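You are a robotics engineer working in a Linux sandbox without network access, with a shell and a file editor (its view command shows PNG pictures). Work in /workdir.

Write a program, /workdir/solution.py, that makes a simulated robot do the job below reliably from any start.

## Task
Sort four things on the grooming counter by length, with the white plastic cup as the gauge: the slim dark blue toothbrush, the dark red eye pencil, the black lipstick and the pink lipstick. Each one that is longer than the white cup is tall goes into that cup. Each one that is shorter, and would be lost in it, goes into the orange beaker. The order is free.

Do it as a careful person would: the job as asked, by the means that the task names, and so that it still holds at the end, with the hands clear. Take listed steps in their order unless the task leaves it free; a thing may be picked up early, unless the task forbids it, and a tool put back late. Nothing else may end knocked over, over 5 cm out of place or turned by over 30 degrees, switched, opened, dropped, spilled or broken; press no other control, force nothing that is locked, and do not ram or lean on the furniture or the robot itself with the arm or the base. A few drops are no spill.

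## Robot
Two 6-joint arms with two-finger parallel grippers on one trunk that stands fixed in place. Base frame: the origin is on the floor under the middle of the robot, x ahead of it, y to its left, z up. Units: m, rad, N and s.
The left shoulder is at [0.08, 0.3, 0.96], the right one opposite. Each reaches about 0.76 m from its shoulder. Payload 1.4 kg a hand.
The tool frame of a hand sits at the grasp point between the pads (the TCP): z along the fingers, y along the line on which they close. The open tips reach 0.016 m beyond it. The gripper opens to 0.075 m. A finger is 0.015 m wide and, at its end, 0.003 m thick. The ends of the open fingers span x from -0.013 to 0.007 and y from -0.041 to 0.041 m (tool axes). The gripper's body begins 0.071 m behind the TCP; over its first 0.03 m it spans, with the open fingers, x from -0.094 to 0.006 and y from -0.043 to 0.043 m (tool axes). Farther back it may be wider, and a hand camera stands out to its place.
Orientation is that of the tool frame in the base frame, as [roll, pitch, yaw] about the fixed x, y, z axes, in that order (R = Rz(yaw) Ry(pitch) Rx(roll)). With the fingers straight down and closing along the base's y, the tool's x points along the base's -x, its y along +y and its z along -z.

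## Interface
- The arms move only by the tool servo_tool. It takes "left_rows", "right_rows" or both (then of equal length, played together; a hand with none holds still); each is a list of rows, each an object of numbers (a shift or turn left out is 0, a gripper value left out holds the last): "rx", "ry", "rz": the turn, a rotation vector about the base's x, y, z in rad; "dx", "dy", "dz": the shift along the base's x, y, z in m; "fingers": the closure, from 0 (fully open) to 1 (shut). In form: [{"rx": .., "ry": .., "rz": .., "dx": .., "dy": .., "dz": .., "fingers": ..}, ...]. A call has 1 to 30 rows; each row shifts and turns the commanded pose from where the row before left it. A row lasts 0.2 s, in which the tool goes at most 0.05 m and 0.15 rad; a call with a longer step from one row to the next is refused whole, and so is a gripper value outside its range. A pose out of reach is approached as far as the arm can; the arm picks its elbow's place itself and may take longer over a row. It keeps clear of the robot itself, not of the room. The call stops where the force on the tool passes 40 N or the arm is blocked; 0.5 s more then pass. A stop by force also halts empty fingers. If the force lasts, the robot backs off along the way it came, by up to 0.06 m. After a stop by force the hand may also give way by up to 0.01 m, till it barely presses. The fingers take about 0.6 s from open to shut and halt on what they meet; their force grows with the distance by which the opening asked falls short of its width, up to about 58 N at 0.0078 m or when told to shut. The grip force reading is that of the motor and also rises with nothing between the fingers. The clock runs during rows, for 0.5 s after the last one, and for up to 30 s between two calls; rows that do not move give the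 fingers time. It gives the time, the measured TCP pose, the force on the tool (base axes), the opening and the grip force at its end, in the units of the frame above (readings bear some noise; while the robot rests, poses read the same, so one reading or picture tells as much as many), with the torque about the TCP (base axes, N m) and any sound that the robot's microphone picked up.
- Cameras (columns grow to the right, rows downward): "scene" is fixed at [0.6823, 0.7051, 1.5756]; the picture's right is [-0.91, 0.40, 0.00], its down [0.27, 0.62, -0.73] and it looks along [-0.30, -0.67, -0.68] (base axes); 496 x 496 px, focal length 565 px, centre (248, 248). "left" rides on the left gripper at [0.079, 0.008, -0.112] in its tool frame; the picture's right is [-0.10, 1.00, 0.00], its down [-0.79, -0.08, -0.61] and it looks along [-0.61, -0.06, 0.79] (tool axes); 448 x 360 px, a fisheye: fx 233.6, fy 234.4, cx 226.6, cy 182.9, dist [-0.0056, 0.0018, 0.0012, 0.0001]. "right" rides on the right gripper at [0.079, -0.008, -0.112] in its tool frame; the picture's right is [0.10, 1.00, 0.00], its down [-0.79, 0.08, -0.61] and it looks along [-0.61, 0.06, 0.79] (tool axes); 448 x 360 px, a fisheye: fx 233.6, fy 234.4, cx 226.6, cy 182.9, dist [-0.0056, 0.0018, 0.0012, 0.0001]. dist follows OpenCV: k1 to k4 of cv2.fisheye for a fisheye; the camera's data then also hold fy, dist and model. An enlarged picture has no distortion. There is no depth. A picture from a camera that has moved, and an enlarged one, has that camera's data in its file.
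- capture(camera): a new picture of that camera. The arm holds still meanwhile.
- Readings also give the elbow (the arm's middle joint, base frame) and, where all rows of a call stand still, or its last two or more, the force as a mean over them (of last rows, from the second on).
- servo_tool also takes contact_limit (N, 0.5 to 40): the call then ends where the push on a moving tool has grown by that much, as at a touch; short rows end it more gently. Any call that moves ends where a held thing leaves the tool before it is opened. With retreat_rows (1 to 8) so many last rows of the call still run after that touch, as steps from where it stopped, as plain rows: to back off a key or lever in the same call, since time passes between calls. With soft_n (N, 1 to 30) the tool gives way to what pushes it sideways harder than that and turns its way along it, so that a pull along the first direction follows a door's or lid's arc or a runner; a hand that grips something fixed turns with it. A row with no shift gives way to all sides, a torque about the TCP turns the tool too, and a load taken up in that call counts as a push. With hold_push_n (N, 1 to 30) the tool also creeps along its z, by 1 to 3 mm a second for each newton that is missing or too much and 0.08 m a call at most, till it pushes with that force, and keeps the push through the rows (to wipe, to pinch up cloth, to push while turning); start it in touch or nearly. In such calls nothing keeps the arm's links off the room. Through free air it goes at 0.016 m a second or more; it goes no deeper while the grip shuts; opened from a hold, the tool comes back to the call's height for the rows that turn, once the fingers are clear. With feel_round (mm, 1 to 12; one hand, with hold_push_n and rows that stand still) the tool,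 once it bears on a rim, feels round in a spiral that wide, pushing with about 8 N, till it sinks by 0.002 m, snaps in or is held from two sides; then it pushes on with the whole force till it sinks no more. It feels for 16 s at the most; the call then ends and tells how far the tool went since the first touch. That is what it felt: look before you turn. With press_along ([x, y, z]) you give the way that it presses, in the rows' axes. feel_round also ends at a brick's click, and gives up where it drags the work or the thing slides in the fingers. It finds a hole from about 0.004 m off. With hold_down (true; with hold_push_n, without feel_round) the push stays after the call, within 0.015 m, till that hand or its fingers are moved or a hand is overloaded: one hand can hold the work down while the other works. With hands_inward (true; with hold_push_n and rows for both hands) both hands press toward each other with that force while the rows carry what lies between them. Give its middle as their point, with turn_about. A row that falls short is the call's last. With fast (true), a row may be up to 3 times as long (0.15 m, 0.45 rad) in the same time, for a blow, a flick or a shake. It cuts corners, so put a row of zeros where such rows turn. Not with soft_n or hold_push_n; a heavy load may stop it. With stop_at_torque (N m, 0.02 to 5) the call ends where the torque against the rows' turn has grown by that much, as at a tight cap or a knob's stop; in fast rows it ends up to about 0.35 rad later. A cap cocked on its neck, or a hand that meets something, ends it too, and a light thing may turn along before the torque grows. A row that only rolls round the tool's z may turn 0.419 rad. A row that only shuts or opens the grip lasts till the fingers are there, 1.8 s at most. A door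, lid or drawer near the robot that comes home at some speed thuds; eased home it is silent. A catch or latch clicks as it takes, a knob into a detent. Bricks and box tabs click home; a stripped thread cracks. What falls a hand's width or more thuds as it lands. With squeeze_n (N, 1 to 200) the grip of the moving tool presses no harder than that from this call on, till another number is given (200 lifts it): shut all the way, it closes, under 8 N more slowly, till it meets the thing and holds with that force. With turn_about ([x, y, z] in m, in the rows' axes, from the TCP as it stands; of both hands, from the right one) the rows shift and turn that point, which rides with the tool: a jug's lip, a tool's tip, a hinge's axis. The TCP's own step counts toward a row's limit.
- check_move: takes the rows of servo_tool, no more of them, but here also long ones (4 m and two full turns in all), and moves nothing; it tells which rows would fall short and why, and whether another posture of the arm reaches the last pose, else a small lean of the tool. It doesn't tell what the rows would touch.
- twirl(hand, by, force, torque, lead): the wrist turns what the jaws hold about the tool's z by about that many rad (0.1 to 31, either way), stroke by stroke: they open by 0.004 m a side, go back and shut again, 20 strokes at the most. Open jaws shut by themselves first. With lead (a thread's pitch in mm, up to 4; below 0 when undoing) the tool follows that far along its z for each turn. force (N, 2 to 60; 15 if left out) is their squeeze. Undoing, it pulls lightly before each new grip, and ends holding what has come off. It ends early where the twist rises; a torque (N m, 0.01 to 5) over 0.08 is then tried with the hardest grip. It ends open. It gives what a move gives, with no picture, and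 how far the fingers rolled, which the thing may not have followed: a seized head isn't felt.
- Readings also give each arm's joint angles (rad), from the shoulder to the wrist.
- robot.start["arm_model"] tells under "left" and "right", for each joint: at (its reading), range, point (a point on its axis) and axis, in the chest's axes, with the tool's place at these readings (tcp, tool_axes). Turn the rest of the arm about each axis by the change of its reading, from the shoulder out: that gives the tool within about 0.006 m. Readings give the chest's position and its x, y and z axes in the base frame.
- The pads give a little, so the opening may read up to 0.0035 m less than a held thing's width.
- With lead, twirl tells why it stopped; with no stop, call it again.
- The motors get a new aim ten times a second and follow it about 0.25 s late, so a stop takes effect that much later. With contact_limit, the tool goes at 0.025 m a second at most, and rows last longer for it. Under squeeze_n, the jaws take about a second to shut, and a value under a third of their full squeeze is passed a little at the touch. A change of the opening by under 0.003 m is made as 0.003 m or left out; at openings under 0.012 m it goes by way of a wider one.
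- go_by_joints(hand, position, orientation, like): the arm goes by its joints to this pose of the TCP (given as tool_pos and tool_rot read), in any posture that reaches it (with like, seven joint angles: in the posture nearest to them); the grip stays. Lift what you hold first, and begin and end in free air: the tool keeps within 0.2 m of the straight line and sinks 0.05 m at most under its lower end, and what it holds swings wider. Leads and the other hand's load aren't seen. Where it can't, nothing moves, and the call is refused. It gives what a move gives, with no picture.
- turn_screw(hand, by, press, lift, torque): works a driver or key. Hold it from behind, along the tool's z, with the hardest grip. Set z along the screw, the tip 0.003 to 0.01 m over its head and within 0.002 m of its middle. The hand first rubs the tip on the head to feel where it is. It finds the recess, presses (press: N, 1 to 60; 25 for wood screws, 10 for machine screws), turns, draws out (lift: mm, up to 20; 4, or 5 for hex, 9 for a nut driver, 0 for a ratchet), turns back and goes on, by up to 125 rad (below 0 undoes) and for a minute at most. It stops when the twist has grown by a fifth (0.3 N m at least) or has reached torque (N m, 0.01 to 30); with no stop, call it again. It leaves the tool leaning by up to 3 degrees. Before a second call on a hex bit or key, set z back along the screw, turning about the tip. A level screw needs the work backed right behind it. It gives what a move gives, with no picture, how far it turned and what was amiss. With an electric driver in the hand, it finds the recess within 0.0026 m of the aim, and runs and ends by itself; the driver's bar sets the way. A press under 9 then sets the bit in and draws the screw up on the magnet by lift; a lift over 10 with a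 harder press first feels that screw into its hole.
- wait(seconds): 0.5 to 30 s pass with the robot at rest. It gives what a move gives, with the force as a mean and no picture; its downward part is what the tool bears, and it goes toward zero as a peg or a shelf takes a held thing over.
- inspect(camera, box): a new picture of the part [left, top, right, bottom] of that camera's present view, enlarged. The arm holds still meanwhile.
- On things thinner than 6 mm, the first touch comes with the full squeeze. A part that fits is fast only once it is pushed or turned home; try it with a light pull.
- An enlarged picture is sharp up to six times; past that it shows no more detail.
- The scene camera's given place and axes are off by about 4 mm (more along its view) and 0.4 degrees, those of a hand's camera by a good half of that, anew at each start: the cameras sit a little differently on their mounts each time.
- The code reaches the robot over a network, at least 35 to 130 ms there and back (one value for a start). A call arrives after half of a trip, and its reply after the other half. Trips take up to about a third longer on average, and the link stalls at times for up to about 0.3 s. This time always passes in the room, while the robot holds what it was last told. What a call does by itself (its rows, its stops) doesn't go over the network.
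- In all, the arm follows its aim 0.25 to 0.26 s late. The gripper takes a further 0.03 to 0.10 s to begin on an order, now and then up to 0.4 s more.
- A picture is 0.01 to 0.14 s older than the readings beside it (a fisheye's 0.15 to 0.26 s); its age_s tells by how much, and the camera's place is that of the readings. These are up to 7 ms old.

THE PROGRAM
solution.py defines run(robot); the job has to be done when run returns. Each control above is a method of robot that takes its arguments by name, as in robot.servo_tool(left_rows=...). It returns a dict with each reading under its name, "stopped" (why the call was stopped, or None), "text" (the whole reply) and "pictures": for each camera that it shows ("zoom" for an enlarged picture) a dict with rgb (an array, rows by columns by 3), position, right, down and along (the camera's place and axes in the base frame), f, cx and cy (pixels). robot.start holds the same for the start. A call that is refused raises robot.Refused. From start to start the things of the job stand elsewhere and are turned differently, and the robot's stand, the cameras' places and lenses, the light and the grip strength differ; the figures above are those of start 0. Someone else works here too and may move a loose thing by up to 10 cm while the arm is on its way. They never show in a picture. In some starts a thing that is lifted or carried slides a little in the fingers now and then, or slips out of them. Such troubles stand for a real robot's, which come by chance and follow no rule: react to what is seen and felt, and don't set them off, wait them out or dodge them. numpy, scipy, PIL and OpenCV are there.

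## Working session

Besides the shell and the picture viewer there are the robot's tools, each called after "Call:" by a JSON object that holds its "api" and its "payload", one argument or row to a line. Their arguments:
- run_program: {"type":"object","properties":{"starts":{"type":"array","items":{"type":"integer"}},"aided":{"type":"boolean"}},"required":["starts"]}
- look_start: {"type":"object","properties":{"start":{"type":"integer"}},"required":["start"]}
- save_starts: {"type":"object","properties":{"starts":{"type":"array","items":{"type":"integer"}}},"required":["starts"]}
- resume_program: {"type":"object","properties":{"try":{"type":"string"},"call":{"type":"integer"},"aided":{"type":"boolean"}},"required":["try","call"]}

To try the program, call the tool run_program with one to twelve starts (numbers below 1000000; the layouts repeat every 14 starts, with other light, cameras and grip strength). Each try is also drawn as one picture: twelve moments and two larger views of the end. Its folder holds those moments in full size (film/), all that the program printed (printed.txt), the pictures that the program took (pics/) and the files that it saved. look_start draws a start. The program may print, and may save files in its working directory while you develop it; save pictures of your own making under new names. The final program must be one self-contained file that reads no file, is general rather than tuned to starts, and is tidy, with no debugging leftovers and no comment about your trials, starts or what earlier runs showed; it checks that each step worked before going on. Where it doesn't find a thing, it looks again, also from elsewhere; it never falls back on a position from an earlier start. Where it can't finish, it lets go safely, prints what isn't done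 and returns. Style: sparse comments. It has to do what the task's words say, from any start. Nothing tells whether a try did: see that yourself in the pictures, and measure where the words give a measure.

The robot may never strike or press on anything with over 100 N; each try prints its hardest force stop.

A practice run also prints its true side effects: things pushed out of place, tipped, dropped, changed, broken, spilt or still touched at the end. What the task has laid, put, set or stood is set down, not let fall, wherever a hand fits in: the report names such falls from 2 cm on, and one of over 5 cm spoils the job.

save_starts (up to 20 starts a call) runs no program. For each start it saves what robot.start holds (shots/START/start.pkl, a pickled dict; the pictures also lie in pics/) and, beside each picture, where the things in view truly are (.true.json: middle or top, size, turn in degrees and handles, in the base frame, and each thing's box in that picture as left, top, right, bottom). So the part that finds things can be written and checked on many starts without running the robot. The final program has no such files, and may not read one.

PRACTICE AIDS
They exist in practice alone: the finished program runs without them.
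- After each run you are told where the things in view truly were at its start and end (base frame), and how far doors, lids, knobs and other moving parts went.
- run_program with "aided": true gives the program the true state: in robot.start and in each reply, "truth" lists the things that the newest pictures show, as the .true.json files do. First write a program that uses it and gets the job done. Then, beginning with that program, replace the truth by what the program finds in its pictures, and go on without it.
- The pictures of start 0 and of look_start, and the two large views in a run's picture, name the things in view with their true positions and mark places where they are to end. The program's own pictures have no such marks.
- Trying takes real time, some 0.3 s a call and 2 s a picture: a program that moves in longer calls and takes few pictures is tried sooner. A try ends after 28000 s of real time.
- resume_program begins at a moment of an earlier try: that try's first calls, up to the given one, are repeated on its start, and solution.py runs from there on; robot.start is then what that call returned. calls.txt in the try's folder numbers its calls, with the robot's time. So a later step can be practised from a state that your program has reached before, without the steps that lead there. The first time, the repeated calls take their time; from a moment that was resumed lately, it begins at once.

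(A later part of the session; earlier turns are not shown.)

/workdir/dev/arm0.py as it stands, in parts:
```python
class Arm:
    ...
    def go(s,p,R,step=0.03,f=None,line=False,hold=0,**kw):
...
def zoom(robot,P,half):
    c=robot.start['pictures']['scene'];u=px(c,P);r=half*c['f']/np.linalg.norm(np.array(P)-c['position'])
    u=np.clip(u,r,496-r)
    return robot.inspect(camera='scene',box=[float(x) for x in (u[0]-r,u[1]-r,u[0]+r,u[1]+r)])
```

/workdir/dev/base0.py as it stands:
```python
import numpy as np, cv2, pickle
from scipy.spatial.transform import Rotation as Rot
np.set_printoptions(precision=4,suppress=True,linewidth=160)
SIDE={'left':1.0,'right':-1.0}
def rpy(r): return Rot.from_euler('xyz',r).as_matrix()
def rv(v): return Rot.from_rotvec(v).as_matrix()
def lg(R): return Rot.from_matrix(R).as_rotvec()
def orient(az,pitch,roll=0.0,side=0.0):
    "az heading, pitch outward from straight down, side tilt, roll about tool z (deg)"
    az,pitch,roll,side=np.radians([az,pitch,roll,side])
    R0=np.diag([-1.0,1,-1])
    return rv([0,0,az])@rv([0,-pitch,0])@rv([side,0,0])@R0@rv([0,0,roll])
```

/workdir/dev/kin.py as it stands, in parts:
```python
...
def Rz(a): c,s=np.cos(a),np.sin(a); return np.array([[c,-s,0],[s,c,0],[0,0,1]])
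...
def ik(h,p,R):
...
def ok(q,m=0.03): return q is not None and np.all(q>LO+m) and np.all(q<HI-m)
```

```bash
cd /workdir; head -62 runs/003_start3/printed.txt | sed 's/left go //' | cut -c1-140; python3 -c "
import pickle,cv2,numpy as np
L=pickle.load(open('runs/003_start3/log.pkl','rb'))
z=[r['pictures']['zoom'] for t,r in L if t=='geo']
print(len(z),[p['f'] for p in z])
ims=[(255*(p['rgb'][:,:,::-1]/255.)**0.6).astype(np.uint8) for p in z]
sel=[ims[i] for i in (0,1,4,6,7,8)]
cv2.imwrite('dev/v.png',np.vstack([np.hstack(sel[k:k+3]) for k in (0,3)]))
"
```

```text
right go [ 0.25 -0.45  1.05] err [ 2.4 -1.9  2.6] [-0.67 -0.3  -0.25] None [2.3, -0.8, 2.6] 0.075 0.0 2.4 []
[0.36 0.3  1.  ] err [ 2.7 -0.8 -1.7] [-0.09  0.12 -0.24] None [0.5, -0.1, -1.1] 0.075 0.0 4.3 []
[0.5046 0.1807 1.08  ] err [-0.5  0.7  3.9] [ 0.34 -0.07  0.  ] None [0.2, 1.2, 2.2] 0.075 0.0 9.3 []
[0.5046 0.1807 1.08  ] err [-0.9  0.9  2.9] [-0.02 -0.41 -0.01] None [0.3, 0.3, 1.3] 0.0 41.8 11.6 []
[0.5046 0.1807 1.08  ] err [-0.9  2.2 -0.4] [-0.03  0.43 -0.2 ] None [-2.0, 2.6, 0.5] 0.0748 0.2 16.5 []
[0.5046 0.1807 1.08  ] err [-0.6  2.   1.3] [-0.15  0.07 -0.21] None [-2.4, 1.0, 0.7] 0.0 38.9 18.8 []
UNREACHABLE [0.5046 0.1807 1.08  ] [ 0.4696  0.0861  2.4321 -0.9474  2.3881  2.0648]
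UNREACHABLE [0.5046 0.1807 1.08  ] [ 0.4696  0.0861  2.4321 -0.9474  2.3881  2.0648]
[0.5  0.4  0.95] err [-0.9 -0.4  3.5] [ 0.46 -0.11 -0.32] None [-9.6, -2.7, -3.9] 0.0748 0.0 24.0 []
[0.5  0.4  0.95] err [-0.8 -0.3  4. ] [ 0.46 -0.23 -0.32] None [-4.5, -1.8, -3.0] 0.0748 0.0 25.5 []
[0.5  0.4  0.95] err [-0.6 -0.4  4. ] [ 0.3  -0.23 -0.38] None [-5.2, -2.2, -2.3] 0.0559 0.0 27.2 []
[0.5  0.4  0.95] err [-0.5 -0.8  4. ] [ 0.3  -0.23 -0.15] None [-2.7, -0.9, 0.1] 0.0379 0.1 29.0 []
[0.5  0.4  0.95] err [-0.4 -0.9  4. ] [ 0.3  -0.23 -0.15] None [-4.4, -0.2, -0.8] 0.0298 0.1 30.6 []
[0.5  0.4  0.95] err [-0.5 -0.7  4. ] [ 0.3  -0.23 -0.15] None [-4.2, -1.5, -1.4] 0.0229 0.0 32.4 []
[0.5  0.4  0.95] err [-0.4 -0.8  4. ] [ 0.3  -0.23 -0.15] None [-3.9, -0.9, -0.6] 0.0149 0.1 34.1 []
[0.5  0.4  0.95] err [-0.3 -0.9  4. ] [ 0.3  -0.23 -0.15] None [-3.4, -1.2, -0.9] 0.0078 0.0 35.9 []
[0.5  0.4  0.95] err [-0.4 -0.6  4. ] [ 0.3  -0.23 -0.15] None [-3.2, -1.2, -1.2] 0.0 42.3 37.7 []
[0.5   0.4   0.952] err [ 0.  -0.6  3.4] [ 0.3  -0.11 -0.15] None [-6.6, -1.0, -2.5] 0.0 40.9 38.7 []
[0.5   0.4   0.954] err [-0.2 -0.7  1.8] [ 0.3  -0.11 -0.15] None [-5.1, -1.6, -2.2] 0.0 41.8 39.5 []
[0.5   0.4   0.956] err [ 0.2 -0.7  2.3] [ 0.3  -0.11 -0.15] None [-5.0, -1.4, -1.9] 0.0 41.6 40.4 []
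[0.5   0.4   0.958] err [-0.7 -0.8  1.9] [ 0.3  0.  -0.1] None [-3.9, -2.1, -2.5] 0.0 42.1 41.2 []
[0.5   0.4   0.956] err [-0.4 -1.2  3.5] [ 0.3   0.   -0.21] None [-2.2, -0.5, 0.4] 0.0 41.3 42.1 []
[0.5   0.4   0.954] err [ 0.2 -1.   5.6] [ 0.3  -0.17 -0.21] None [-0.4, 0.2, 1.8] 0.0 41.7 42.9 []
[0.5   0.4   0.952] err [ 0.4 -0.3  5.8] [ 0.3  -0.17 -0.21] None [0.7, -0.7, 1.1] 0.0 42.1 43.7 []
[0.5  0.4  0.95] err [ 0.4 -0.1  5.7] [ 0.3  -0.17 -0.1 ] None [-0.3, -0.3, 2.1] 0.0 41.5 44.7 []
[0.5   0.4   0.948] err [ 1.  -0.4  6.3] [ 0.25 -0.28 -0.23] None [0.3, 0.5, 1.4] 0.0 41.2 45.5 []
[0.502 0.4   0.948] err [-1.2 -0.5  5. ] [ 0.25  0.   -0.23] None [-2.2, -0.9, -0.2] 0.0 41.5 46.3 []
[0.504 0.4   0.948] err [-2.3 -0.9  1.3] [ 0.19  0.29 -0.25] None [-5.5, -1.7, -1.7] 0.0 41.8 47.2 []
[0.506 0.4   0.948] err [-1.9 -0.4  1.5] [ 0.19  0.12 -0.25] None [-5.2, -1.4, -2.0] 0.0 41.6 48.0 []
[0.508 0.4   0.948] err [-0.8 -0.4  2.3] [ 0.3  -0.17 -0.32] None [-7.9, -1.7, -2.6] 0.0 41.4 48.9 []
[0.506 0.4   0.948] err [ 0.9 -0.1  2.5] [ 0.3  -0.11 -0.33] None [-1.3, -0.3, -0.2] 0.0 41.8 49.7 []
[0.504 0.4   0.948] err [ 0.5  0.  -0.4] [ 0.19  0.29 -0.19] None [3.4, 0.7, 1.5] 0.0 41.7 50.5 []
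[0.502 0.4   0.948] err [-0.3 -1.1 -5.5] [ 0.02  1.09 -0.2 ] None [5.2, 0.9, 1.2] 0.0 41.1 51.4 []
[0.5   0.4   0.948] err [ 0.4 -0.7 -5. ] [ 0.02  1.09 -0.2 ] None [6.6, 1.6, 2.6] 0.0 41.2 52.2 []
[0.498 0.4   0.948] err [-0.1 -1.2 -4.5] [-0.19  0.81 -0.16] None [7.8, 2.9, 2.3] 0.0 41.6 53.1 []
[0.498 0.402 0.948] err [-0.4 -0.8 -4.8] [-0.14  0.86  0.04] None [3.8, 0.6, 0.4] 0.0 41.6 53.9 []
[0.498 0.404 0.948] err [-0.8 -1.5 -4.8] [-0.14  0.86  0.16] None [1.1, -0.3, -0.6] 0.0 41.7 54.7 []
[0.498 0.406 0.948] err [-1.2 -1.9 -4.4] [-0.14  0.81  0.16] None [0.5, 0.3, -1.0] 0.0 42.1 55.7 []
[0.498 0.408 0.948] err [-1.3 -1.4 -4.5] [-0.14  0.81  0.16] None [0.7, -0.8, -1.2] 0.0 41.7 56.5 []
[0.498 0.406 0.948] err [-1.4  0.  -4.3] [-0.14  0.81  0.16] None [2.6, 0.2, 1.4] 0.0 42.0 57.4 []
[0.498 0.404 0.948] err [-1.1  1.  -4.4] [-0.14  0.81 -0.03] None [2.1, 0.3, -0.6] 0.0 41.7 58.2 []
[0.498 0.402 0.948] err [-0.7  1.6 -4.3] [-0.09  0.81 -0.12] None [1.4, 1.2, -0.7] 0.0 41.1 59.1 []
[0.498 0.4   0.948] err [-0.4  1.6 -4.2] [-0.19  0.81 -0.16] None [4.5, 2.2, 1.3] 0.0 41.7 59.9 []
[0.498 0.398 0.948] err [ 0.1  1.3 -4.4] [-0.3   0.81 -0.31] None [4.5, 1.5, 1.7] 0.0 41.7 60.8 []
[0.52 0.45 0.9 ] err [ 0.3 -2.2  2.8] [-0.09 -0.35 -0.88] None [-10.5, -3.1, -3.0] 0.0 41.3 62.2 []
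[0.52  0.45  0.885] err [ 2.6 -1.3  7. ] [ 0.05 -0.73 -0.88] None [-0.3, -0.3, 1.5] 0.0 41.2 63.1 []
[0.52  0.45  0.883] err [ 1.9 -1.2  6.9] [ 0.01 -0.62 -0.88] None [0.8, 0.4, 1.8] 0.0 41.1 64.3 []
[0.52  0.45  0.881] err [ 0.8 -1.7  4.6] [-0.13 -0.24 -0.83] None [-0.3, 0.2, 1.2] 0.0 41.9 65.5 []
[0.52  0.45  0.879] err [ 1.7 -1.   6.2] [-0.03 -0.51 -0.88] None [-0.2, 0.3, 0.7] 0.0 41.8 66.8 []
[0.52  0.45  0.877] err [ 1.5 -1.3  5.7] [-0.05 -0.46 -0.88] None [0.9, -0.8, 1.9] 0.0 41.4 68.0 []
[0.52  0.45  0.875] err [ 1.9 -1.1  7.3] [-0.03 -0.51 -0.88] None [0.0, -0.2, 1.6] 0.0 41.1 69.3 []
[0.52  0.45  0.873] err [ 2.3 -0.8  8.3] [ 0.01 -0.62 -0.88] None [-0.3, 0.4, 1.1] 0.0 41.9 70.5 []
[0.52  0.45  0.871] err [ 1.3 -1.1  6.6] [-0.05 -0.46 -0.88] None [0.4, -0.1, 1.0] 0.0 42.0 71.8 []
[0.52  0.45  0.869] err [ 1.4 -0.9  7.6] [-0.03 -0.51 -0.88] None [0.0, -0.2, 1.0] 0.0 41.4 73.0 []
[0.52  0.45  0.867] err [ 1.2 -1.3  5.7] [-0.05 -0.46 -0.77] None [0.4, -0.6, 1.5] 0.0 41.5 74.2 []
[0.52  0.45  0.865] err [ 1.6 -0.9  7.4] [-0.03 -0.51 -0.77] None [0.4, 0.0, 1.5] 0.0 41.6 75.5 []
[0.52  0.45  0.863] err [ 0.9 -1.1  6. ] [-0.09 -0.35 -0.77] None [1.6, -0.1, 1.5] 0.0 42.0 76.7 []
[0.52  0.45  0.861] err [ 1.3 -1.3  7.2] [-0.05 -0.46 -0.77] None [0.3, -0.8, 1.5] 0.0 42.0 77.9 []
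[0.52  0.45  0.859] err [ 1.4 -1.   9. ] [-0.03 -0.51 -0.77] None [0.6, -0.7, 2.1] 0.0 41.8 79.2 []
[0.52  0.45  0.857] err [ 1.4 -1.1 10.9] [-0.03 -0.51 -0.77] None [3.9, 1.3, 5.2] 0.0 41.6 80.4 []
[0.52 0.45 0.9 ] err [-0.6 -1.8 -1.6] [-0.32  0.3  -0.77] None [-5.0, -2.0, -2.6] 0.0 41.8 81.6 []
[0.52 0.45 0.84] err [ 0.6 -1.9 58. ] [-0.22  0.03 -0.77] stopped in row 3 (left hand): the force on the tool changed by as much as was aske
13 [1834.2, 3978.7, 1834.2, 3978.7, 1834.2, 3978.7, 1834.2, 3978.7, 1834.2, 3978.7, 1834.2, 3978.7, 5385.4]
```

View /workdir/dev/v.png

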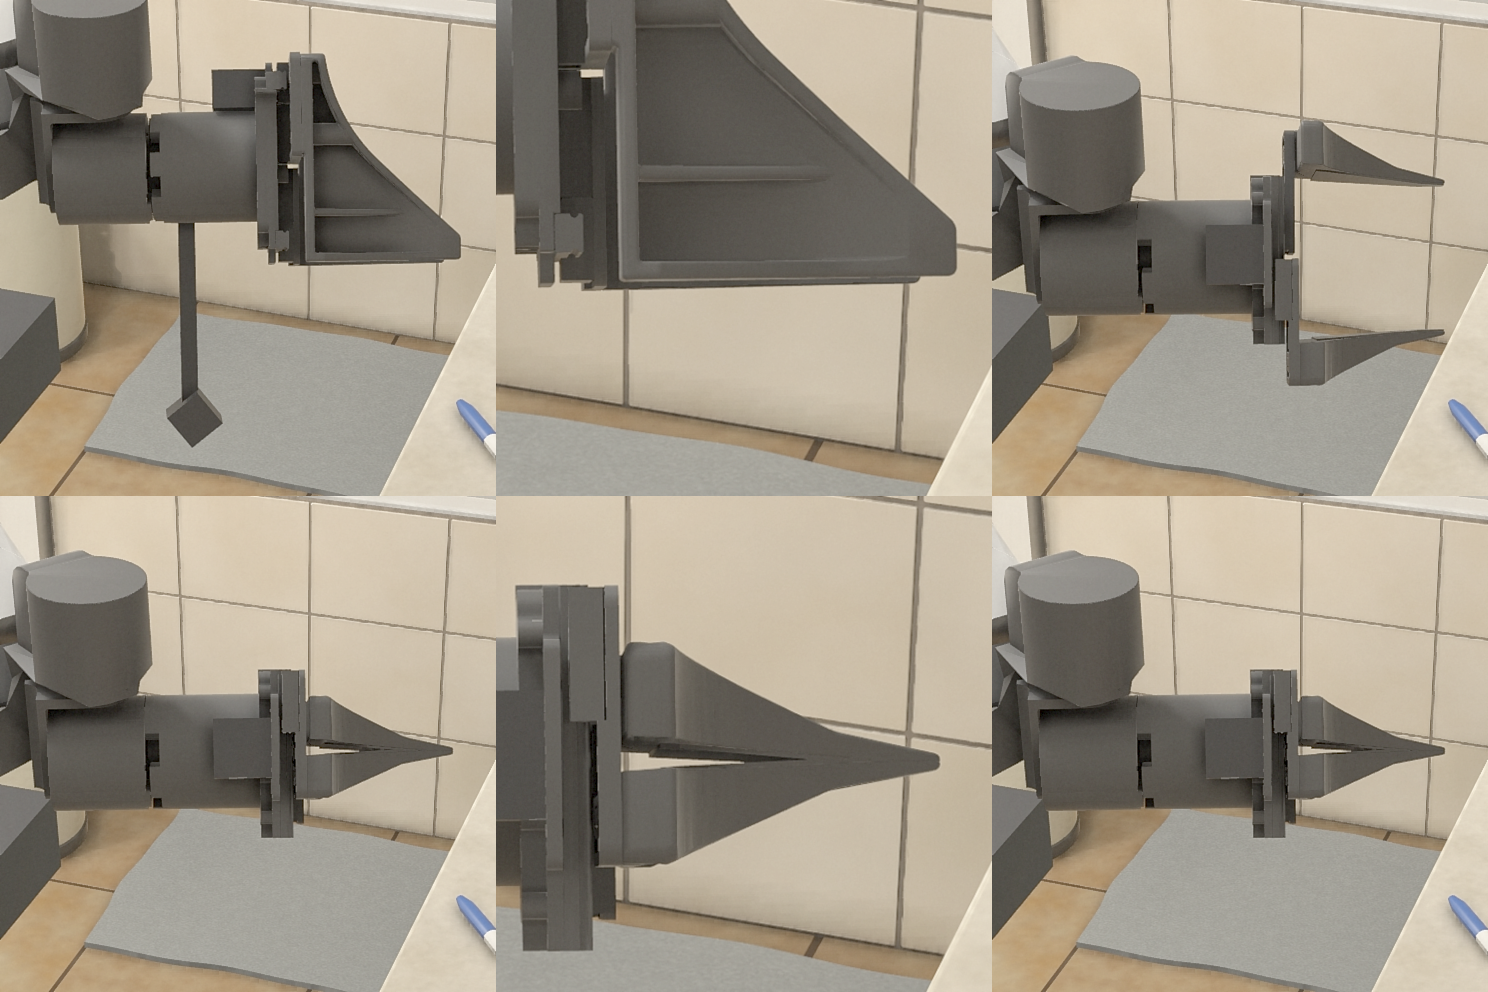

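```bash
cd /workdir; cat dev/base0.py dev/kin.py dev/arm0.py > solution.py; sed -i "s/^        print(s.h,'go'.*$//" solution.py; cat >> solution.py <<'E'
def run(robot):
    log=[]
    A={h:Arm(robot,h) for h in SIDE}
    def rec(tag,r):
        log.append((tag,r,{h:{k:v for k,v in a.last.items() if k.startswith(h)} for h,a in A.items()})); return r
    rec('start',robot.start)
    def home(h): A[h].go([0.36,0.22*SIDE[h],1.10],orient(-20*SIDE[h],35))
    for h in A: home(h)
    for c in ('scene','left','right'): rec(c,robot.capture(camera=c))
    T=log[1][1]['truth']
    for t in T:
        if t['name'] in ('eye pencil','rinsing cup','lipstick','measuring beaker','spare toothbrush'):
            rec('zoom',zoom(robot,t['centre'],0.11))
    rng=np.random.default_rng(int(abs(robot.start['pictures']['scene']['position'][0])*1e4))
    for h,a in A.items():
        s=SIDE[h];k=0
        while k<12:
            p=np.array([rng.uniform(0.42,0.62),s*rng.uniform(-0.1,0.25),rng.uniform(0.99,1.06)])
            az=np.degrees(np.arctan2(p[1]-0.3*s,p[0]-0.06))
            R=orient(az,rng.uniform(5,65),0,rng.uniform(-15,15))
            if k%2: R=R@Rz(rng.uniform(-1.8,1.8))
            if not ok(ik(h,p,R),0.08): continue
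            C=p+R@[0.079,0,-0.112];al=R@[-0.3,0,0.95]
            n=0
            for t in T:
                if t['name'] in ('eye pencil','rinsing cup','lipstick','measuring beaker','spare toothbrush'):
                    d=R.T@(np.array(t['centre'])-C);d/=np.linalg.norm(d)
                    n+= -0.55<d[0]<0.05 and abs(d[1])<0.65 and d[2]>0
            if n<3 or C[2]<0.99: continue
            a.go(p,R,hold=1);k+=1
            rec(h,robot.capture(camera=h))
        home(h)
    pickle.dump(log,open('log.pkl','wb'))
E
```

```text
(no output)
```

Call:
{"api": "run_program", "payload": {
  "starts": [0,1,2,7,8,9,11,12],
  "aided": true
}}

```text
start 0: the program ran to its end; ended at 94 s after 61 calls; force stops 0; side effects: none; picture: runs/004_start0/film.png
truly, at the start (base frame, m): eye pencil middle [0.503, -0.157, 0.854], turned -121.0 degrees; rinsing cup middle [0.642, 0.176, 0.898], turned 117.0 degrees; lipstick middle [0.61, -0.173, 0.882], turned 90.0 degrees; measuring beaker middle [0.631, -0.052, 0.89], turned -137.0 degrees; lipstick middle [0.54, 0.017, 0.882], turned 90.0 degrees; spare toothbrush middle [0.511, 0.35, 0.858], turned 120.0 degrees; lipstick cap middle [0.61, -0.173, 0.901], turned 90.0 degrees; lipstick cap middle [0.54, 0.017, 0.901], turned 90.0 degrees; gel brush middle [0.735, -0.311, 0.856], turned -92.0 degrees; brush soap bottle middle [0.78, 0.3, 0.906], turned -90.0 degrees; electric toothbrush power button middle [0.763, 0.41, 0.94], slid to -0.0 (shut 0.0, open 0.002); rechargeable battery middle [0.76, 0.157, 0.875], turned 90.0 degrees; brush soap bottle pump middle [0.774, 0.3, 0.99], slid to -0.0 (shut 0.0, open 0.014); electric toothbrush middle [0.78, 0.41, 0.95], turned -90.0 degrees;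 rechargeable battery middle [0.75, 0.107, 0.875], turned 90.0 degrees; toothbrush head middle [0.772, 0.41, 1.047], turned to -0.0 degrees (shut 0.0, open 360.0)
truly, at the end (base frame, m): eye pencil middle [0.503, -0.157, 0.854], turned -121.0 degrees; rinsing cup middle [0.642, 0.176, 0.898], turned 117.0 degrees; lipstick middle [0.61, -0.173, 0.882], turned 90.0 degrees; measuring beaker middle [0.631, -0.052, 0.89], turned -137.0 degrees; lipstick middle [0.54, 0.017, 0.882], turned 90.0 degrees; spare toothbrush middle [0.511, 0.35, 0.858], turned 120.0 degrees; lipstick cap middle [0.61, -0.173, 0.901], turned 90.0 degrees; lipstick cap middle [0.54, 0.017, 0.901], turned 90.0 degrees; brush soap bottle pump middle [0.774, 0.3, 0.99], slid to -0.0 (shut 0.0, open 0.014)
truly, parts that move: electric toothbrush power button slides from 0 (shut) to 2 (open) mm: -0 at the start, -0 to -0 on the way, -0 at the end; brush soap bottle pump slides from 0 (shut) to 14 (open) mm: -0 at the start, -0 to -0 on the way, -0 at the end; toothbrush head turns from 0 (shut) to 360 (open) degrees: -0 at the start, -0 to -0 on the way, -0 at the end; nail drawer slides from 0 (shut) to 400 (open) mm: 0 at the start, 0 to 0 on the way, 0 at the end; dental drawer slides from 0 (shut) to 400 (open) mm: 0 at the start, 0 to 0 on the way, 0 at the end; bath thermometer power button slides from 0 (shut) to 2 (open) mm: -0 at the start, -0 to -0 on the way, -0 at the end

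start 1: the program ran to its end; ended at 77 s after 61 calls; force stops 0; side effects: none; picture: runs/004_start1/film.png
truly, at the start (base frame, m): eye pencil middle [0.466, -0.078, 0.854], turned 90.0 degrees; rinsing cup middle [0.616, 0.127, 0.898], turned 102.0 degrees; lipstick middle [0.556, -0.14, 0.882], turned 90.0 degrees; measuring beaker middle [0.581, -0.034, 0.89], turned -43.0 degrees; lipstick middle [0.486, 0.05, 0.882], turned 90.0 degrees; spare toothbrush middle [0.535, 0.275, 0.858], turned 106.0 degrees; lipstick cap middle [0.556, -0.14, 0.901], turned 90.0 degrees; lipstick cap middle [0.486, 0.05, 0.901], turned 90.0 degrees; rechargeable battery middle [0.706, 0.19, 0.875], turned 90.0 degrees; rechargeable battery middle [0.696, 0.14, 0.875], turned 90.0 degrees; brush soap bottle middle [0.78, 0.3, 0.906], turned -90.0 degrees; electric toothbrush power button middle [0.763, 0.41, 0.94], slid to -0.0 (shut 0.0, open 0.002); brush soap bottle pump middle [0.774, 0.3, 0.99], slid to -0.0 (shut 0.0, open 0.014); mouth guard middle [0.746, -0.11, 0.86], turned 90.0 degrees; electric toothbrush middle [0.78, 0.41, 0.95], turned -90.0 degrees; toothbrush head middle [0.772, 0.41, 1.047], turned to -0.0 degrees (shut 0.0, open 360.0)
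truly, at the end (base frame, m): eye pencil middle [0.466, -0.078, 0.854], turned 90.0 degrees; rinsing cup middle [0.616, 0.127, 0.898], turned 102.0 degrees; lipstick middle [0.556, -0.14, 0.882], turned 90.0 degrees; measuring beaker middle [0.581, -0.034, 0.89], turned -43.0 degrees; lipstick middle [0.486, 0.05, 0.882], turned 90.0 degrees; spare toothbrush middle [0.535, 0.275, 0.858], turned 106.0 degrees; lipstick cap middle [0.556, -0.14, 0.901], turned 90.0 degrees; lipstick cap middle [0.486, 0.05, 0.901], turned 90.0 degrees; rechargeable battery middle [0.696, 0.14, 0.875], turned 90.0 degrees; rechargeable battery middle [0.706, 0.19, 0.875], turned 90.0 degrees; brush soap bottle pump middle [0.774, 0.3, 0.99], slid to -0.0 (shut 0.0, open 0.014)
truly, parts that move: electric toothbrush power button slides from 0 (shut) to 2 (open) mm: -0 at the start, -0 to -0 on the way, -0 at the end; brush soap bottle pump slides from 0 (shut) to 14 (open) mm: -0 at the start, -0 to -0 on the way, -0 at the end; toothbrush head turns from 0 (shut) to 360 (open) degrees: -0 at the start, -0 to -0 on the way, -0 at the end; nail drawer slides from 0 (shut) to 400 (open) mm: 0 at the start, 0 to 0 on the way, 0 at the end; dental drawer slides from 0 (shut) to 400 (open) mm: 0 at the start, 0 to 0 on the way, 0 at the end; bath thermometer power button slides from 0 (shut) to 2 (open) mm: -0 at the start, -0 to -0 on the way, -0 at the end

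start 2: the program ran to its end; ended at 82 s after 61 calls; force stops 0; side effects: none; picture: runs/004_start2/film.png
truly, at the start (base frame, m): eye pencil middle [0.522, -0.169, 0.854], turned -141.0 degrees; rinsing cup middle [0.686, 0.114, 0.898], turned -79.0 degrees; lipstick middle [0.628, -0.19, 0.882], turned 90.0 degrees; measuring beaker middle [0.629, -0.057, 0.89], turned 94.0 degrees; lipstick middle [0.558, 0.0, 0.882], turned 90.0 degrees; spare toothbrush middle [0.512, 0.206, 0.858], turned 57.0 degrees; lipstick cap middle [0.628, -0.19, 0.901], turned 90.0 degrees; gel brush middle [0.735, -0.361, 0.856], turned -92.0 degrees; lipstick cap middle [0.558, 0.0, 0.901], turned 90.0 degrees; electric toothbrush power button middle [0.763, 0.36, 0.94], slid to -0.0 (shut 0.0, open 0.002); brush soap bottle middle [0.78, 0.25, 0.906], turned -90.0 degrees; electric toothbrush middle [0.78, 0.36, 0.95], turned -90.0 degrees; brush soap bottle pump middle [0.774, 0.25, 0.99], slid to -0.0 (shut 0.0, open 0.014); make-up drawer middle [0.681, 0.517, 0.707], slid to 0.0 (shut 0.0, open 0.4); bath thermometer middle [0.801, -0.379, 0.856], turned -88.0 degrees; toothbrush head middle [0.772, 0.36, 1.047], turned to -0.0 degrees (shut 0.0, open 360.0)
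truly, at the end (base frame, m): eye pencil middle [0.522, -0.169, 0.854], turned -141.0 degrees; rinsing cup middle [0.686, 0.114, 0.898], turned -79.0 degrees; lipstick middle [0.628, -0.19, 0.882], turned 90.0 degrees; measuring beaker middle [0.629, -0.057, 0.89], turned 94.0 degrees; lipstick middle [0.558, 0.0, 0.882], turned 90.0 degrees; spare toothbrush middle [0.512, 0.206, 0.858], turned 57.0 degrees; lipstick cap middle [0.628, -0.19, 0.901], turned 90.0 degrees; lipstick cap middle [0.558, 0.0, 0.901], turned 90.0 degrees; brush soap bottle pump middle [0.774, 0.25, 0.99], slid to -0.0 (shut 0.0, open 0.014); toothbrush head middle [0.772, 0.36, 1.047], turned to -0.0 degrees (shut 0.0, open 360.0)
truly, parts that move: electric toothbrush power button slides from 0 (shut) to 2 (open) mm: -0 at the start, -0 to -0 on the way, -0 at the end; brush soap bottle pump slides from 0 (shut) to 14 (open) mm: -0 at the start, -0 to -0 on the way, -0 at the end; make-up drawer slides from 0 (shut) to 400 (open) mm: 0 at the start, 0 to 0 on the way, 0 at the end; toothbrush head turns from 0 (shut) to 360 (open) degrees: -0 at the start, -0 to -0 on the way, -0 at the end; dental drawer slides from 0 (shut) to 400 (open) mm: 0 at the start, 0 to 0 on the way, 0 at the end; bath thermometer power button slides from 0 (shut) to 2 (open) mm: -0 at the start, -0 to -0 on the way, -0 at the end

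start 7: the program ran to its end; ended at 82 s after 61 calls; force stops 0; side effects: none; picture: runs/004_start7/film.png
truly, at the start (base frame, m): eye pencil middle [0.467, -0.078, 0.854], turned 90.0 degrees; rinsing cup middle [0.619, 0.141, 0.898], turned -87.0 degrees; lipstick middle [0.557, -0.14, 0.882], turned 90.0 degrees; measuring beaker middle [0.569, -0.053, 0.89], turned -143.0 degrees; lipstick middle [0.487, 0.05, 0.882], turned 90.0 degrees; spare toothbrush middle [0.479, 0.334, 0.858], turned 8.0 degrees; lipstick cap middle [0.557, -0.14, 0.901], turned 90.0 degrees; lipstick cap middle [0.487, 0.05, 0.901], turned 90.0 degrees; rechargeable battery middle [0.707, 0.19, 0.875], turned 90.0 degrees; rechargeable battery middle [0.697, 0.14, 0.875], turned 90.0 degrees; brush soap bottle middle [0.78, 0.3, 0.906], turned -90.0 degrees; brush soap bottle pump middle [0.774, 0.3, 0.99], slid to -0.0 (shut 0.0, open 0.014); mouth guard middle [0.747, -0.11, 0.86], turned 90.0 degrees; electric toothbrush middle [0.78, 0.41, 0.95], turned -90.0 degrees; make-up drawer middle [0.681, 0.567, 0.707], slid to 0.0 (shut 0.0, open 0.4); jewellery tray middle [0.747, -0.05, 0.858], turned -90.0 degrees
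truly, at the end (base frame, m): eye pencil middle [0.467, -0.078, 0.854], turned 90.0 degrees; rinsing cup middle [0.619, 0.141, 0.898], turned -87.0 degrees; lipstick middle [0.557, -0.14, 0.882], turned 90.0 degrees; measuring beaker middle [0.569, -0.053, 0.89], turned -143.0 degrees; lipstick middle [0.487, 0.05, 0.882], turned 90.0 degrees; spare toothbrush middle [0.479, 0.334, 0.858], turned 8.0 degrees; lipstick cap middle [0.557, -0.14, 0.901], turned 90.0 degrees; lipstick cap middle [0.487, 0.05, 0.901], turned 90.0 degrees; rechargeable battery middle [0.697, 0.14, 0.875], turned 90.0 degrees; rechargeable battery middle [0.707, 0.19, 0.875], turned 90.0 degrees; brush soap bottle pump middle [0.774, 0.3, 0.99], slid to -0.0 (shut 0.0, open 0.014)
truly, parts that move: brush soap bottle pump slides from 0 (shut) to 14 (open) mm: -0 at the start, -0 to -0 on the way, -0 at the end; make-up drawer slides from 0 (shut) to 400 (open) mm: 0 at the start, 0 to 0 on the way, 0 at the end; nail drawer slides from 0 (shut) to 400 (open) mm: 0 at the start, 0 to 0 on the way, 0 at the end; dental drawer slides from 0 (shut) to 400 (open) mm: 0 at the start, 0 to 0 on the way, 0 at the end; toothbrush head turns from 0 (shut) to 360 (open) degrees: -0 at the start, -0 to -0 on the way, -0 at the end; electric toothbrush power button slides from 0 (shut) to 2 (open) mm: -0 at the start, -0 to -0 on the way, -0 at the end

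start 8: the program ran to its end; ended at 84 s after 61 calls; force stops 0; side effects: none; picture: runs/004_start8/film.png
truly, at the start (base frame, m): eye pencil middle [0.511, -0.082, 0.854], turned 18.0 degrees; rinsing cup middle [0.604, 0.197, 0.898], turned -106.0 degrees; lipstick middle [0.564, -0.14, 0.882], turned 90.0 degrees; measuring beaker middle [0.618, 0.028, 0.89], turned 14.0 degrees; lipstick middle [0.494, 0.05, 0.882], turned 90.0 degrees; spare toothbrush middle [0.51, 0.336, 0.858], turned 122.0 degrees; lipstick cap middle [0.564, -0.14, 0.901], turned 90.0 degrees; lipstick cap middle [0.494, 0.05, 0.901], turned 90.0 degrees; rechargeable battery middle [0.714, 0.19, 0.875], turned 90.0 degrees; gel brush middle [0.735, -0.311, 0.856], turned -92.0 degrees; rechargeable battery middle [0.704, 0.14, 0.875], turned 90.0 degrees; brush soap bottle middle [0.78, 0.3, 0.906], turned -90.0 degrees; electric toothbrush power button middle [0.763, 0.41, 0.94], slid to -0.0 (shut 0.0, open 0.002); brush soap bottle pump middle [0.774, 0.3, 0.99], slid to -0.0 (shut 0.0, open 0.014); electric toothbrush middle [0.78, 0.41, 0.95], turned -90.0 degrees; mouth guard middle [0.754, -0.11, 0.86], turned 90.0 degrees
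truly, at the end (base frame, m): eye pencil middle [0.511, -0.082, 0.854], turned 18.0 degrees; rinsing cup middle [0.604, 0.197, 0.898], turned -106.0 degrees; lipstick middle [0.564, -0.14, 0.882], turned 90.0 degrees; measuring beaker middle [0.618, 0.028, 0.89], turned 14.0 degrees; lipstick middle [0.494, 0.05, 0.882], turned 90.0 degrees; spare toothbrush middle [0.51, 0.336, 0.858], turned 122.0 degrees; lipstick cap middle [0.494, 0.05, 0.901], turned 90.0 degrees; lipstick cap middle [0.564, -0.14, 0.901], turned 90.0 degrees; rechargeable battery middle [0.704, 0.14, 0.875], turned 90.0 degrees; rechargeable battery middle [0.714, 0.19, 0.875], turned 90.0 degrees; brush soap bottle pump middle [0.774, 0.3, 0.99], slid to -0.0 (shut 0.0, open 0.014)
truly, parts that move: electric toothbrush power button slides from 0 (shut) to 2 (open) mm: -0 at the start, -0 to -0 on the way, -0 at the end; brush soap bottle pump slides from 0 (shut) to 14 (open) mm: -0 at the start, -0 to -0 on the way, -0 at the end; nail drawer slides from 0 (shut) to 400 (open) mm: 0 at the start, 0 to 0 on the way, 0 at the end; toothbrush head turns from 0 (shut) to 360 (open) degrees: -0 at the start, -0 to -0 on the way, -0 at the end; dental drawer slides from 0 (shut) to 400 (open) mm: 0 at the start, 0 to 0 on the way, 0 at the end; bath thermometer power button slides from 0 (shut) to 2 (open) mm: -0 at the start, -0 to -0 on the way, -0 at the end

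start 9: the program ran to its end; ended at 85 s after 61 calls; force stops 0; side effects: none; picture: runs/004_start9/film.png
truly, at the start (base frame, m): eye pencil middle [0.468, -0.178, 0.854], turned 90.0 degrees; rinsing cup middle [0.621, 0.074, 0.898], turned -81.0 degrees; lipstick middle [0.558, -0.24, 0.882], turned 90.0 degrees; measuring beaker middle [0.565, -0.155, 0.89], turned 112.0 degrees; lipstick middle [0.488, -0.05, 0.882], turned 90.0 degrees; spare toothbrush middle [0.508, 0.174, 0.858], turned 127.0 degrees; lipstick cap middle [0.558, -0.24, 0.901], turned 90.0 degrees; lipstick cap middle [0.488, -0.05, 0.901], turned 90.0 degrees; mouth guard middle [0.748, -0.21, 0.86], turned 90.0 degrees; electric toothbrush power button middle [0.763, 0.31, 0.94], slid to -0.0 (shut 0.0, open 0.002); rechargeable battery middle [0.708, 0.09, 0.875], turned 90.0 degrees; make-up drawer middle [0.681, 0.467, 0.707], slid to 0.0 (shut 0.0, open 0.4); jewellery tray middle [0.748, -0.15, 0.858], turned -90.0 degrees; electric toothbrush middle [0.78, 0.31, 0.95], turned -90.0 degrees; dental drawer middle [0.681, -0.108, 0.707], slid to 0.0 (shut 0.0, open 0.4); brush soap bottle middle [0.78, 0.2, 0.906], turned -90.0 degrees
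truly, at the end (base frame, m): eye pencil middle [0.468, -0.178, 0.854], turned 90.0 degrees; rinsing cup middle [0.621, 0.074, 0.898], turned -81.0 degrees; lipstick middle [0.558, -0.24, 0.882], turned 90.0 degrees; measuring beaker middle [0.565, -0.155, 0.89], turned 112.0 degrees; lipstick middle [0.488, -0.05, 0.882], turned 90.0 degrees; spare toothbrush middle [0.508, 0.174, 0.858], turned 127.0 degrees; lipstick cap middle [0.558, -0.24, 0.901], turned 90.0 degrees; lipstick cap middle [0.488, -0.05, 0.901], turned 90.0 degrees; brush soap bottle pump middle [0.774, 0.2, 0.99], slid to -0.0 (shut 0.0, open 0.014); rechargeable battery middle [0.708, 0.09, 0.875], turned 90.0 degrees; rechargeable battery middle [0.698, 0.04, 0.875], turned 90.0 degrees
truly, parts that move: electric toothbrush power button slides from 0 (shut) to 2 (open) mm: -0 at the start, -0 to -0 on the way, -0 at the end; make-up drawer slides from 0 (shut) to 400 (open) mm: 0 at the start, 0 to 0 on the way, 0 at the end; dental drawer slides from 0 (shut) to 400 (open) mm: 0 at the start, 0 to 0 on the way, 0 at the end; toothbrush head turns from 0 (shut) to 360 (open) degrees: -0 at the start, -0 to -0 on the way, -0 at the end; brush soap bottle pump slides from 0 (shut) to 14 (open) mm: -0 at the start, -0 to -0 on the way, -0 at the end

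start 11: the program ran to its end; ended at 89 s after 61 calls; force stops 0; side effects: none; picture: runs/004_start11/film.png
truly, at the start (base frame, m): eye pencil middle [0.528, -0.149, 0.854], turned 141.0 degrees; rinsing cup middle [0.6, 0.039, 0.898], turned 92.0 degrees; lipstick middle [0.564, -0.24, 0.882], turned 90.0 degrees; measuring beaker middle [0.639, -0.156, 0.89], turned 88.0 degrees; lipstick middle [0.494, -0.05, 0.882], turned 90.0 degrees; spare toothbrush middle [0.516, 0.282, 0.858], turned 79.0 degrees; lipstick cap middle [0.564, -0.24, 0.901], turned 90.0 degrees; lipstick cap middle [0.494, -0.05, 0.901], turned 90.0 degrees; gel brush middle [0.735, -0.411, 0.856], turned -92.0 degrees; electric toothbrush power button middle [0.763, 0.31, 0.94], slid to -0.0 (shut 0.0, open 0.002); mouth guard middle [0.754, -0.21, 0.86], turned 90.0 degrees; make-up drawer middle [0.681, 0.467, 0.707], slid to 0.0 (shut 0.0, open 0.4); rechargeable battery middle [0.714, 0.09, 0.875], turned 90.0 degrees; electric toothbrush middle [0.78, 0.31, 0.95], turned -90.0 degrees; dental drawer middle [0.681, -0.108, 0.707], slid to 0.0 (shut 0.0, open 0.4); jewellery tray middle [0.754, -0.15, 0.858], turned -90.0 degrees
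truly, at the end (base frame, m): eye pencil middle [0.528, -0.149, 0.854], turned 141.0 degrees; rinsing cup middle [0.544, 0.036, 0.898], turned 95.0 degrees; lipstick middle [0.564, -0.24, 0.882], turned 90.0 degrees; measuring beaker middle [0.639, -0.156, 0.89], turned 88.0 degrees; lipstick middle [0.494, -0.05, 0.882], turned 90.0 degrees; spare toothbrush middle [0.516, 0.282, 0.858], turned 79.0 degrees; lipstick cap middle [0.564, -0.24, 0.901], turned 90.0 degrees; lipstick cap middle [0.494, -0.05, 0.901], turned 90.0 degrees; rechargeable battery middle [0.714, 0.09, 0.875], turned 90.0 degrees; rechargeable battery middle [0.704, 0.04, 0.875], turned 90.0 degrees
truly, parts that move: electric toothbrush power button slides from 0 (shut) to 2 (open) mm: -0 at the start, -0 to -0 on the way, -0 at the end; make-up drawer slides from 0 (shut) to 400 (open) mm: 0 at the start, 0 to 0 on the way, 0 at the end; dental drawer slides from 0 (shut) to 400 (open) mm: 0 at the start, 0 to 0 on the way, 0 at the end; toothbrush head turns from 0 (shut) to 360 (open) degrees: -0 at the start, -0 to -0 on the way, -0 at the end; brush soap bottle pump slides from 0 (shut) to 14 (open) mm: -0 at the start, -0 to -0 on the way, -0 at the end

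start 12: the program ran to its end; ended at 89 s after 60 calls; force stops 0; side effects: none; picture: runs/004_start12/film.png
truly, at the start (base frame, m): eye pencil middle [0.471, -0.128, 0.854], turned 90.0 degrees; rinsing cup middle [0.606, 0.128, 0.898], turned 72.0 degrees; measuring beaker middle [0.547, -0.089, 0.89], turned -94.0 degrees; lipstick middle [0.491, 0.0, 0.882], turned 90.0 degrees; spare toothbrush middle [0.514, 0.237, 0.858], turned 66.0 degrees; lipstick cap middle [0.561, -0.19, 0.901], turned 90.0 degrees; lipstick cap middle [0.491, 0.0, 0.901], turned 90.0 degrees; gel brush middle [0.735, -0.361, 0.856], turned -92.0 degrees; rechargeable battery middle [0.711, 0.14, 0.875], turned 90.0 degrees; rechargeable battery middle [0.701, 0.09, 0.875], turned 90.0 degrees; mouth guard middle [0.751, -0.16, 0.86], turned 90.0 degrees; brush soap bottle middle [0.78, 0.25, 0.906], turned -90.0 degrees; electric toothbrush middle [0.78, 0.36, 0.95], turned -90.0 degrees; brush soap bottle pump middle [0.774, 0.25, 0.99], slid to -0.0 (shut 0.0, open 0.014); make-up drawer middle [0.681, 0.517, 0.707], slid to 0.0 (shut 0.0, open 0.4); jewellery tray middle [0.751, -0.1, 0.858], turned -90.0 degrees
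truly, at the end (base frame, m): eye pencil middle [0.471, -0.128, 0.854], turned 90.0 degrees; rinsing cup middle [0.606, 0.128, 0.898], turned 72.0 degrees; lipstick middle [0.561, -0.19, 0.882], turned 90.0 degrees; measuring beaker middle [0.547, -0.089, 0.89], turned -94.0 degrees; lipstick middle [0.491, 0.0, 0.882], turned 90.0 degrees; spare toothbrush middle [0.514, 0.237, 0.858], turned 66.0 degrees; lipstick cap middle [0.561, -0.19, 0.901], turned 90.0 degrees; lipstick cap middle [0.491, 0.0, 0.901], turned 90.0 degrees; rechargeable battery middle [0.711, 0.14, 0.875], turned 90.0 degrees; rechargeable battery middle [0.701, 0.09, 0.875], turned 90.0 degrees; brush soap bottle pump middle [0.774, 0.25, 0.99], slid to -0.0 (shut 0.0, open 0.014); toothbrush head middle [0.772, 0.36, 1.047], turned to -0.0 degrees (shut 0.0, open 360.0)
truly, parts that move: brush soap bottle pump slides from 0 (shut) to 14 (open) mm: -0 at the start, -0 to -0 on the way, -0 at the end; make-up drawer slides from 0 (shut) to 400 (open) mm: 0 at the start, 0 to 0 on the way, 0 at the end; dental drawer slides from 0 (shut) to 400 (open) mm: 0 at the start, 0 to 0 on the way, 0 at the end; toothbrush head turns from 0 (shut) to 360 (open) degrees: -0 at the start, -0 to -0 on the way, -0 at the end; electric toothbrush power button slides from 0 (shut) to 2 (open) mm: -0 at the start, -0 to -0 on the way, -0 at the end
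```

```bash
cd /workdir
python3 -c "
import pickle,cv2,numpy as np
rows=[]
for s in (1,8,12):
    L=pickle.load(open(f'runs/004_start{s}/log.pkl','rb'))
    ims=[L[i][1]['pictures'][L[i][0]]['rgb'][:,:,::-1] for i in (1,2,3)]
    rows.append(np.hstack([cv2.resize(ims[0],(400,400))]+[cv2.resize(i[::-1,::-1],(498,400)) for i in ims[1:]]))
cv2.imwrite('dev/v.png',np.vstack(rows))
"
```

```text
(no output)
```

View /workdir/dev/v.png

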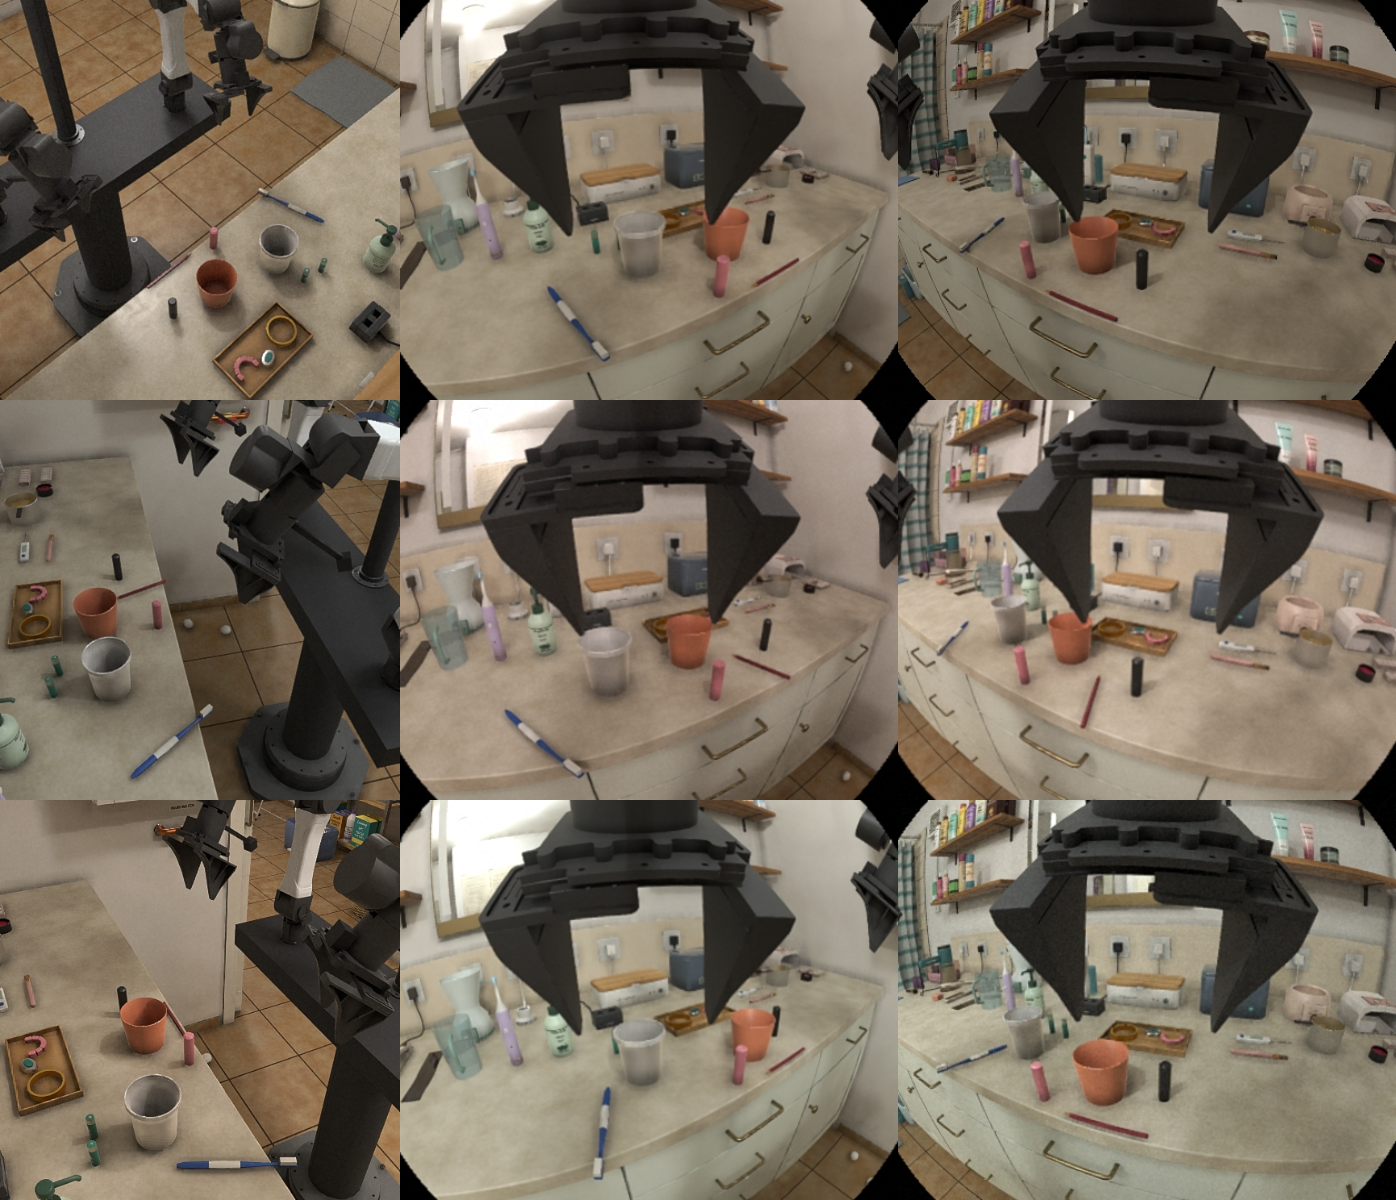

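```bash
cd /workdir; python3 -c "
import pickle,cv2,numpy as np
from scipy.spatial.transform import Rotation as Rot
ims=[]
for s in (0,1,2,7,8,9,11,12):
    L=pickle.load(open(f'runs/004_start{s}/log.pkl','rb'))
    S=L[0][1]
    for h in ('left','right'):
        R=Rot.from_euler('xyz',S[h+'_tool_rot']).as_matrix();c=S['pictures'][h]
        print(s,h,np.round(R.T@(c['position']-S[h+'_tool_pos']),4),np.round(R.T@c['along'],3),c['f'],c['cx'],c['cy'],c['dist'],c['rgb'].shape)
    T=[t for t in L[1][1]['truth'] if t['name'] in ('eye pencil','rinsing cup','lipstick','measuring beaker','spare toothbrush')]
    Z=[r['pictures']['zoom']['rgb'][:,:,::-1] for t,r,a in L if t=='zoom']
    for t,z in zip(T,Z):
        if (t['name'],s) in [('eye pencil',1),('eye pencil',11),('rinsing cup',7),('spare toothbrush',7),('spare toothbrush',2),('measuring beaker',7)]: ims.append(z)
cv2.imwrite('dev/v.png',np.vstack([np.hstack(ims[k:k+3]) for k in (0,3)]))
"
```

```text
0 left [ 0.0791  0.0081 -0.1117] [-0.608 -0.059  0.791] 233.6 226.6 182.9 [-0.0056  0.0018  0.0012  0.0001] (360, 448, 3)
0 right [ 0.0788 -0.0077 -0.1111] [-0.609  0.059  0.791] 233.6 226.6 182.9 [-0.0056  0.0018  0.0012  0.0001] (360, 448, 3)
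1 left [ 0.0793  0.0078 -0.1117] [-0.608 -0.059  0.791] 233.6 226.6 182.9 [-0.0056  0.0018  0.0012  0.0001] (360, 448, 3)
1 right [ 0.0795 -0.0082 -0.1109] [-0.609  0.061  0.791] 233.6 226.6 182.9 [-0.0056  0.0018  0.0012  0.0001] (360, 448, 3)
2 left [ 0.0795  0.0077 -0.1115] [-0.609 -0.058  0.791] 233.6 226.6 182.9 [-0.0056  0.0018  0.0012  0.0001] (360, 448, 3)
2 right [ 0.079  -0.0072 -0.1112] [-0.608  0.059  0.792] 233.6 226.6 182.9 [-0.0056  0.0018  0.0012  0.0001] (360, 448, 3)
7 left [ 0.0792  0.0078 -0.1118] [-0.61  -0.059  0.79 ] 233.6 226.6 182.9 [-0.0056  0.0018  0.0012  0.0001] (360, 448, 3)
7 right [ 0.0794 -0.0073 -0.1111] [-0.61   0.062  0.79 ] 233.6 226.6 182.9 [-0.0056  0.0018  0.0012  0.0001] (360, 448, 3)
8 left [ 0.0796  0.0076 -0.1119] [-0.609 -0.059  0.791] 233.6 226.6 182.9 [-0.0056  0.0018  0.0012  0.0001] (360, 448, 3)
8 right [ 0.0801 -0.0084 -0.1112] [-0.609  0.062  0.791] 233.6 226.6 182.9 [-0.0056  0.0018  0.0012  0.0001] (360, 448, 3)
9 left [ 0.0798  0.0078 -0.1117] [-0.609 -0.06   0.791] 233.6 226.6 182.9 [-0.0056  0.0018  0.0012  0.0001] (360, 448, 3)
9 right [ 0.0798 -0.0073 -0.1113] [-0.609  0.059  0.791] 233.6 226.6 182.9 [-0.0056  0.0018  0.0012  0.0001] (360, 448, 3)
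11 left [ 0.0794  0.0076 -0.1121] [-0.608 -0.058  0.792] 233.6 226.6 182.9 [-0.0056  0.0018  0.0012  0.0001] (360, 448, 3)
11 right [ 0.0797 -0.0073 -0.1114] [-0.608  0.059  0.791] 233.6 226.6 182.9 [-0.0056  0.0018  0.0012  0.0001] (360, 448, 3)
12 left [ 0.0795  0.0082 -0.1119] [-0.607 -0.059  0.792] 233.6 226.6 182.9 [-0.0056  0.0018  0.0012  0.0001] (360, 448, 3)
12 right [ 0.0795 -0.0076 -0.1108] [-0.608  0.06   0.792] 233.6 226.6 182.9 [-0.0056  0.0018  0.0012  0.0001] (360, 448, 3)
```

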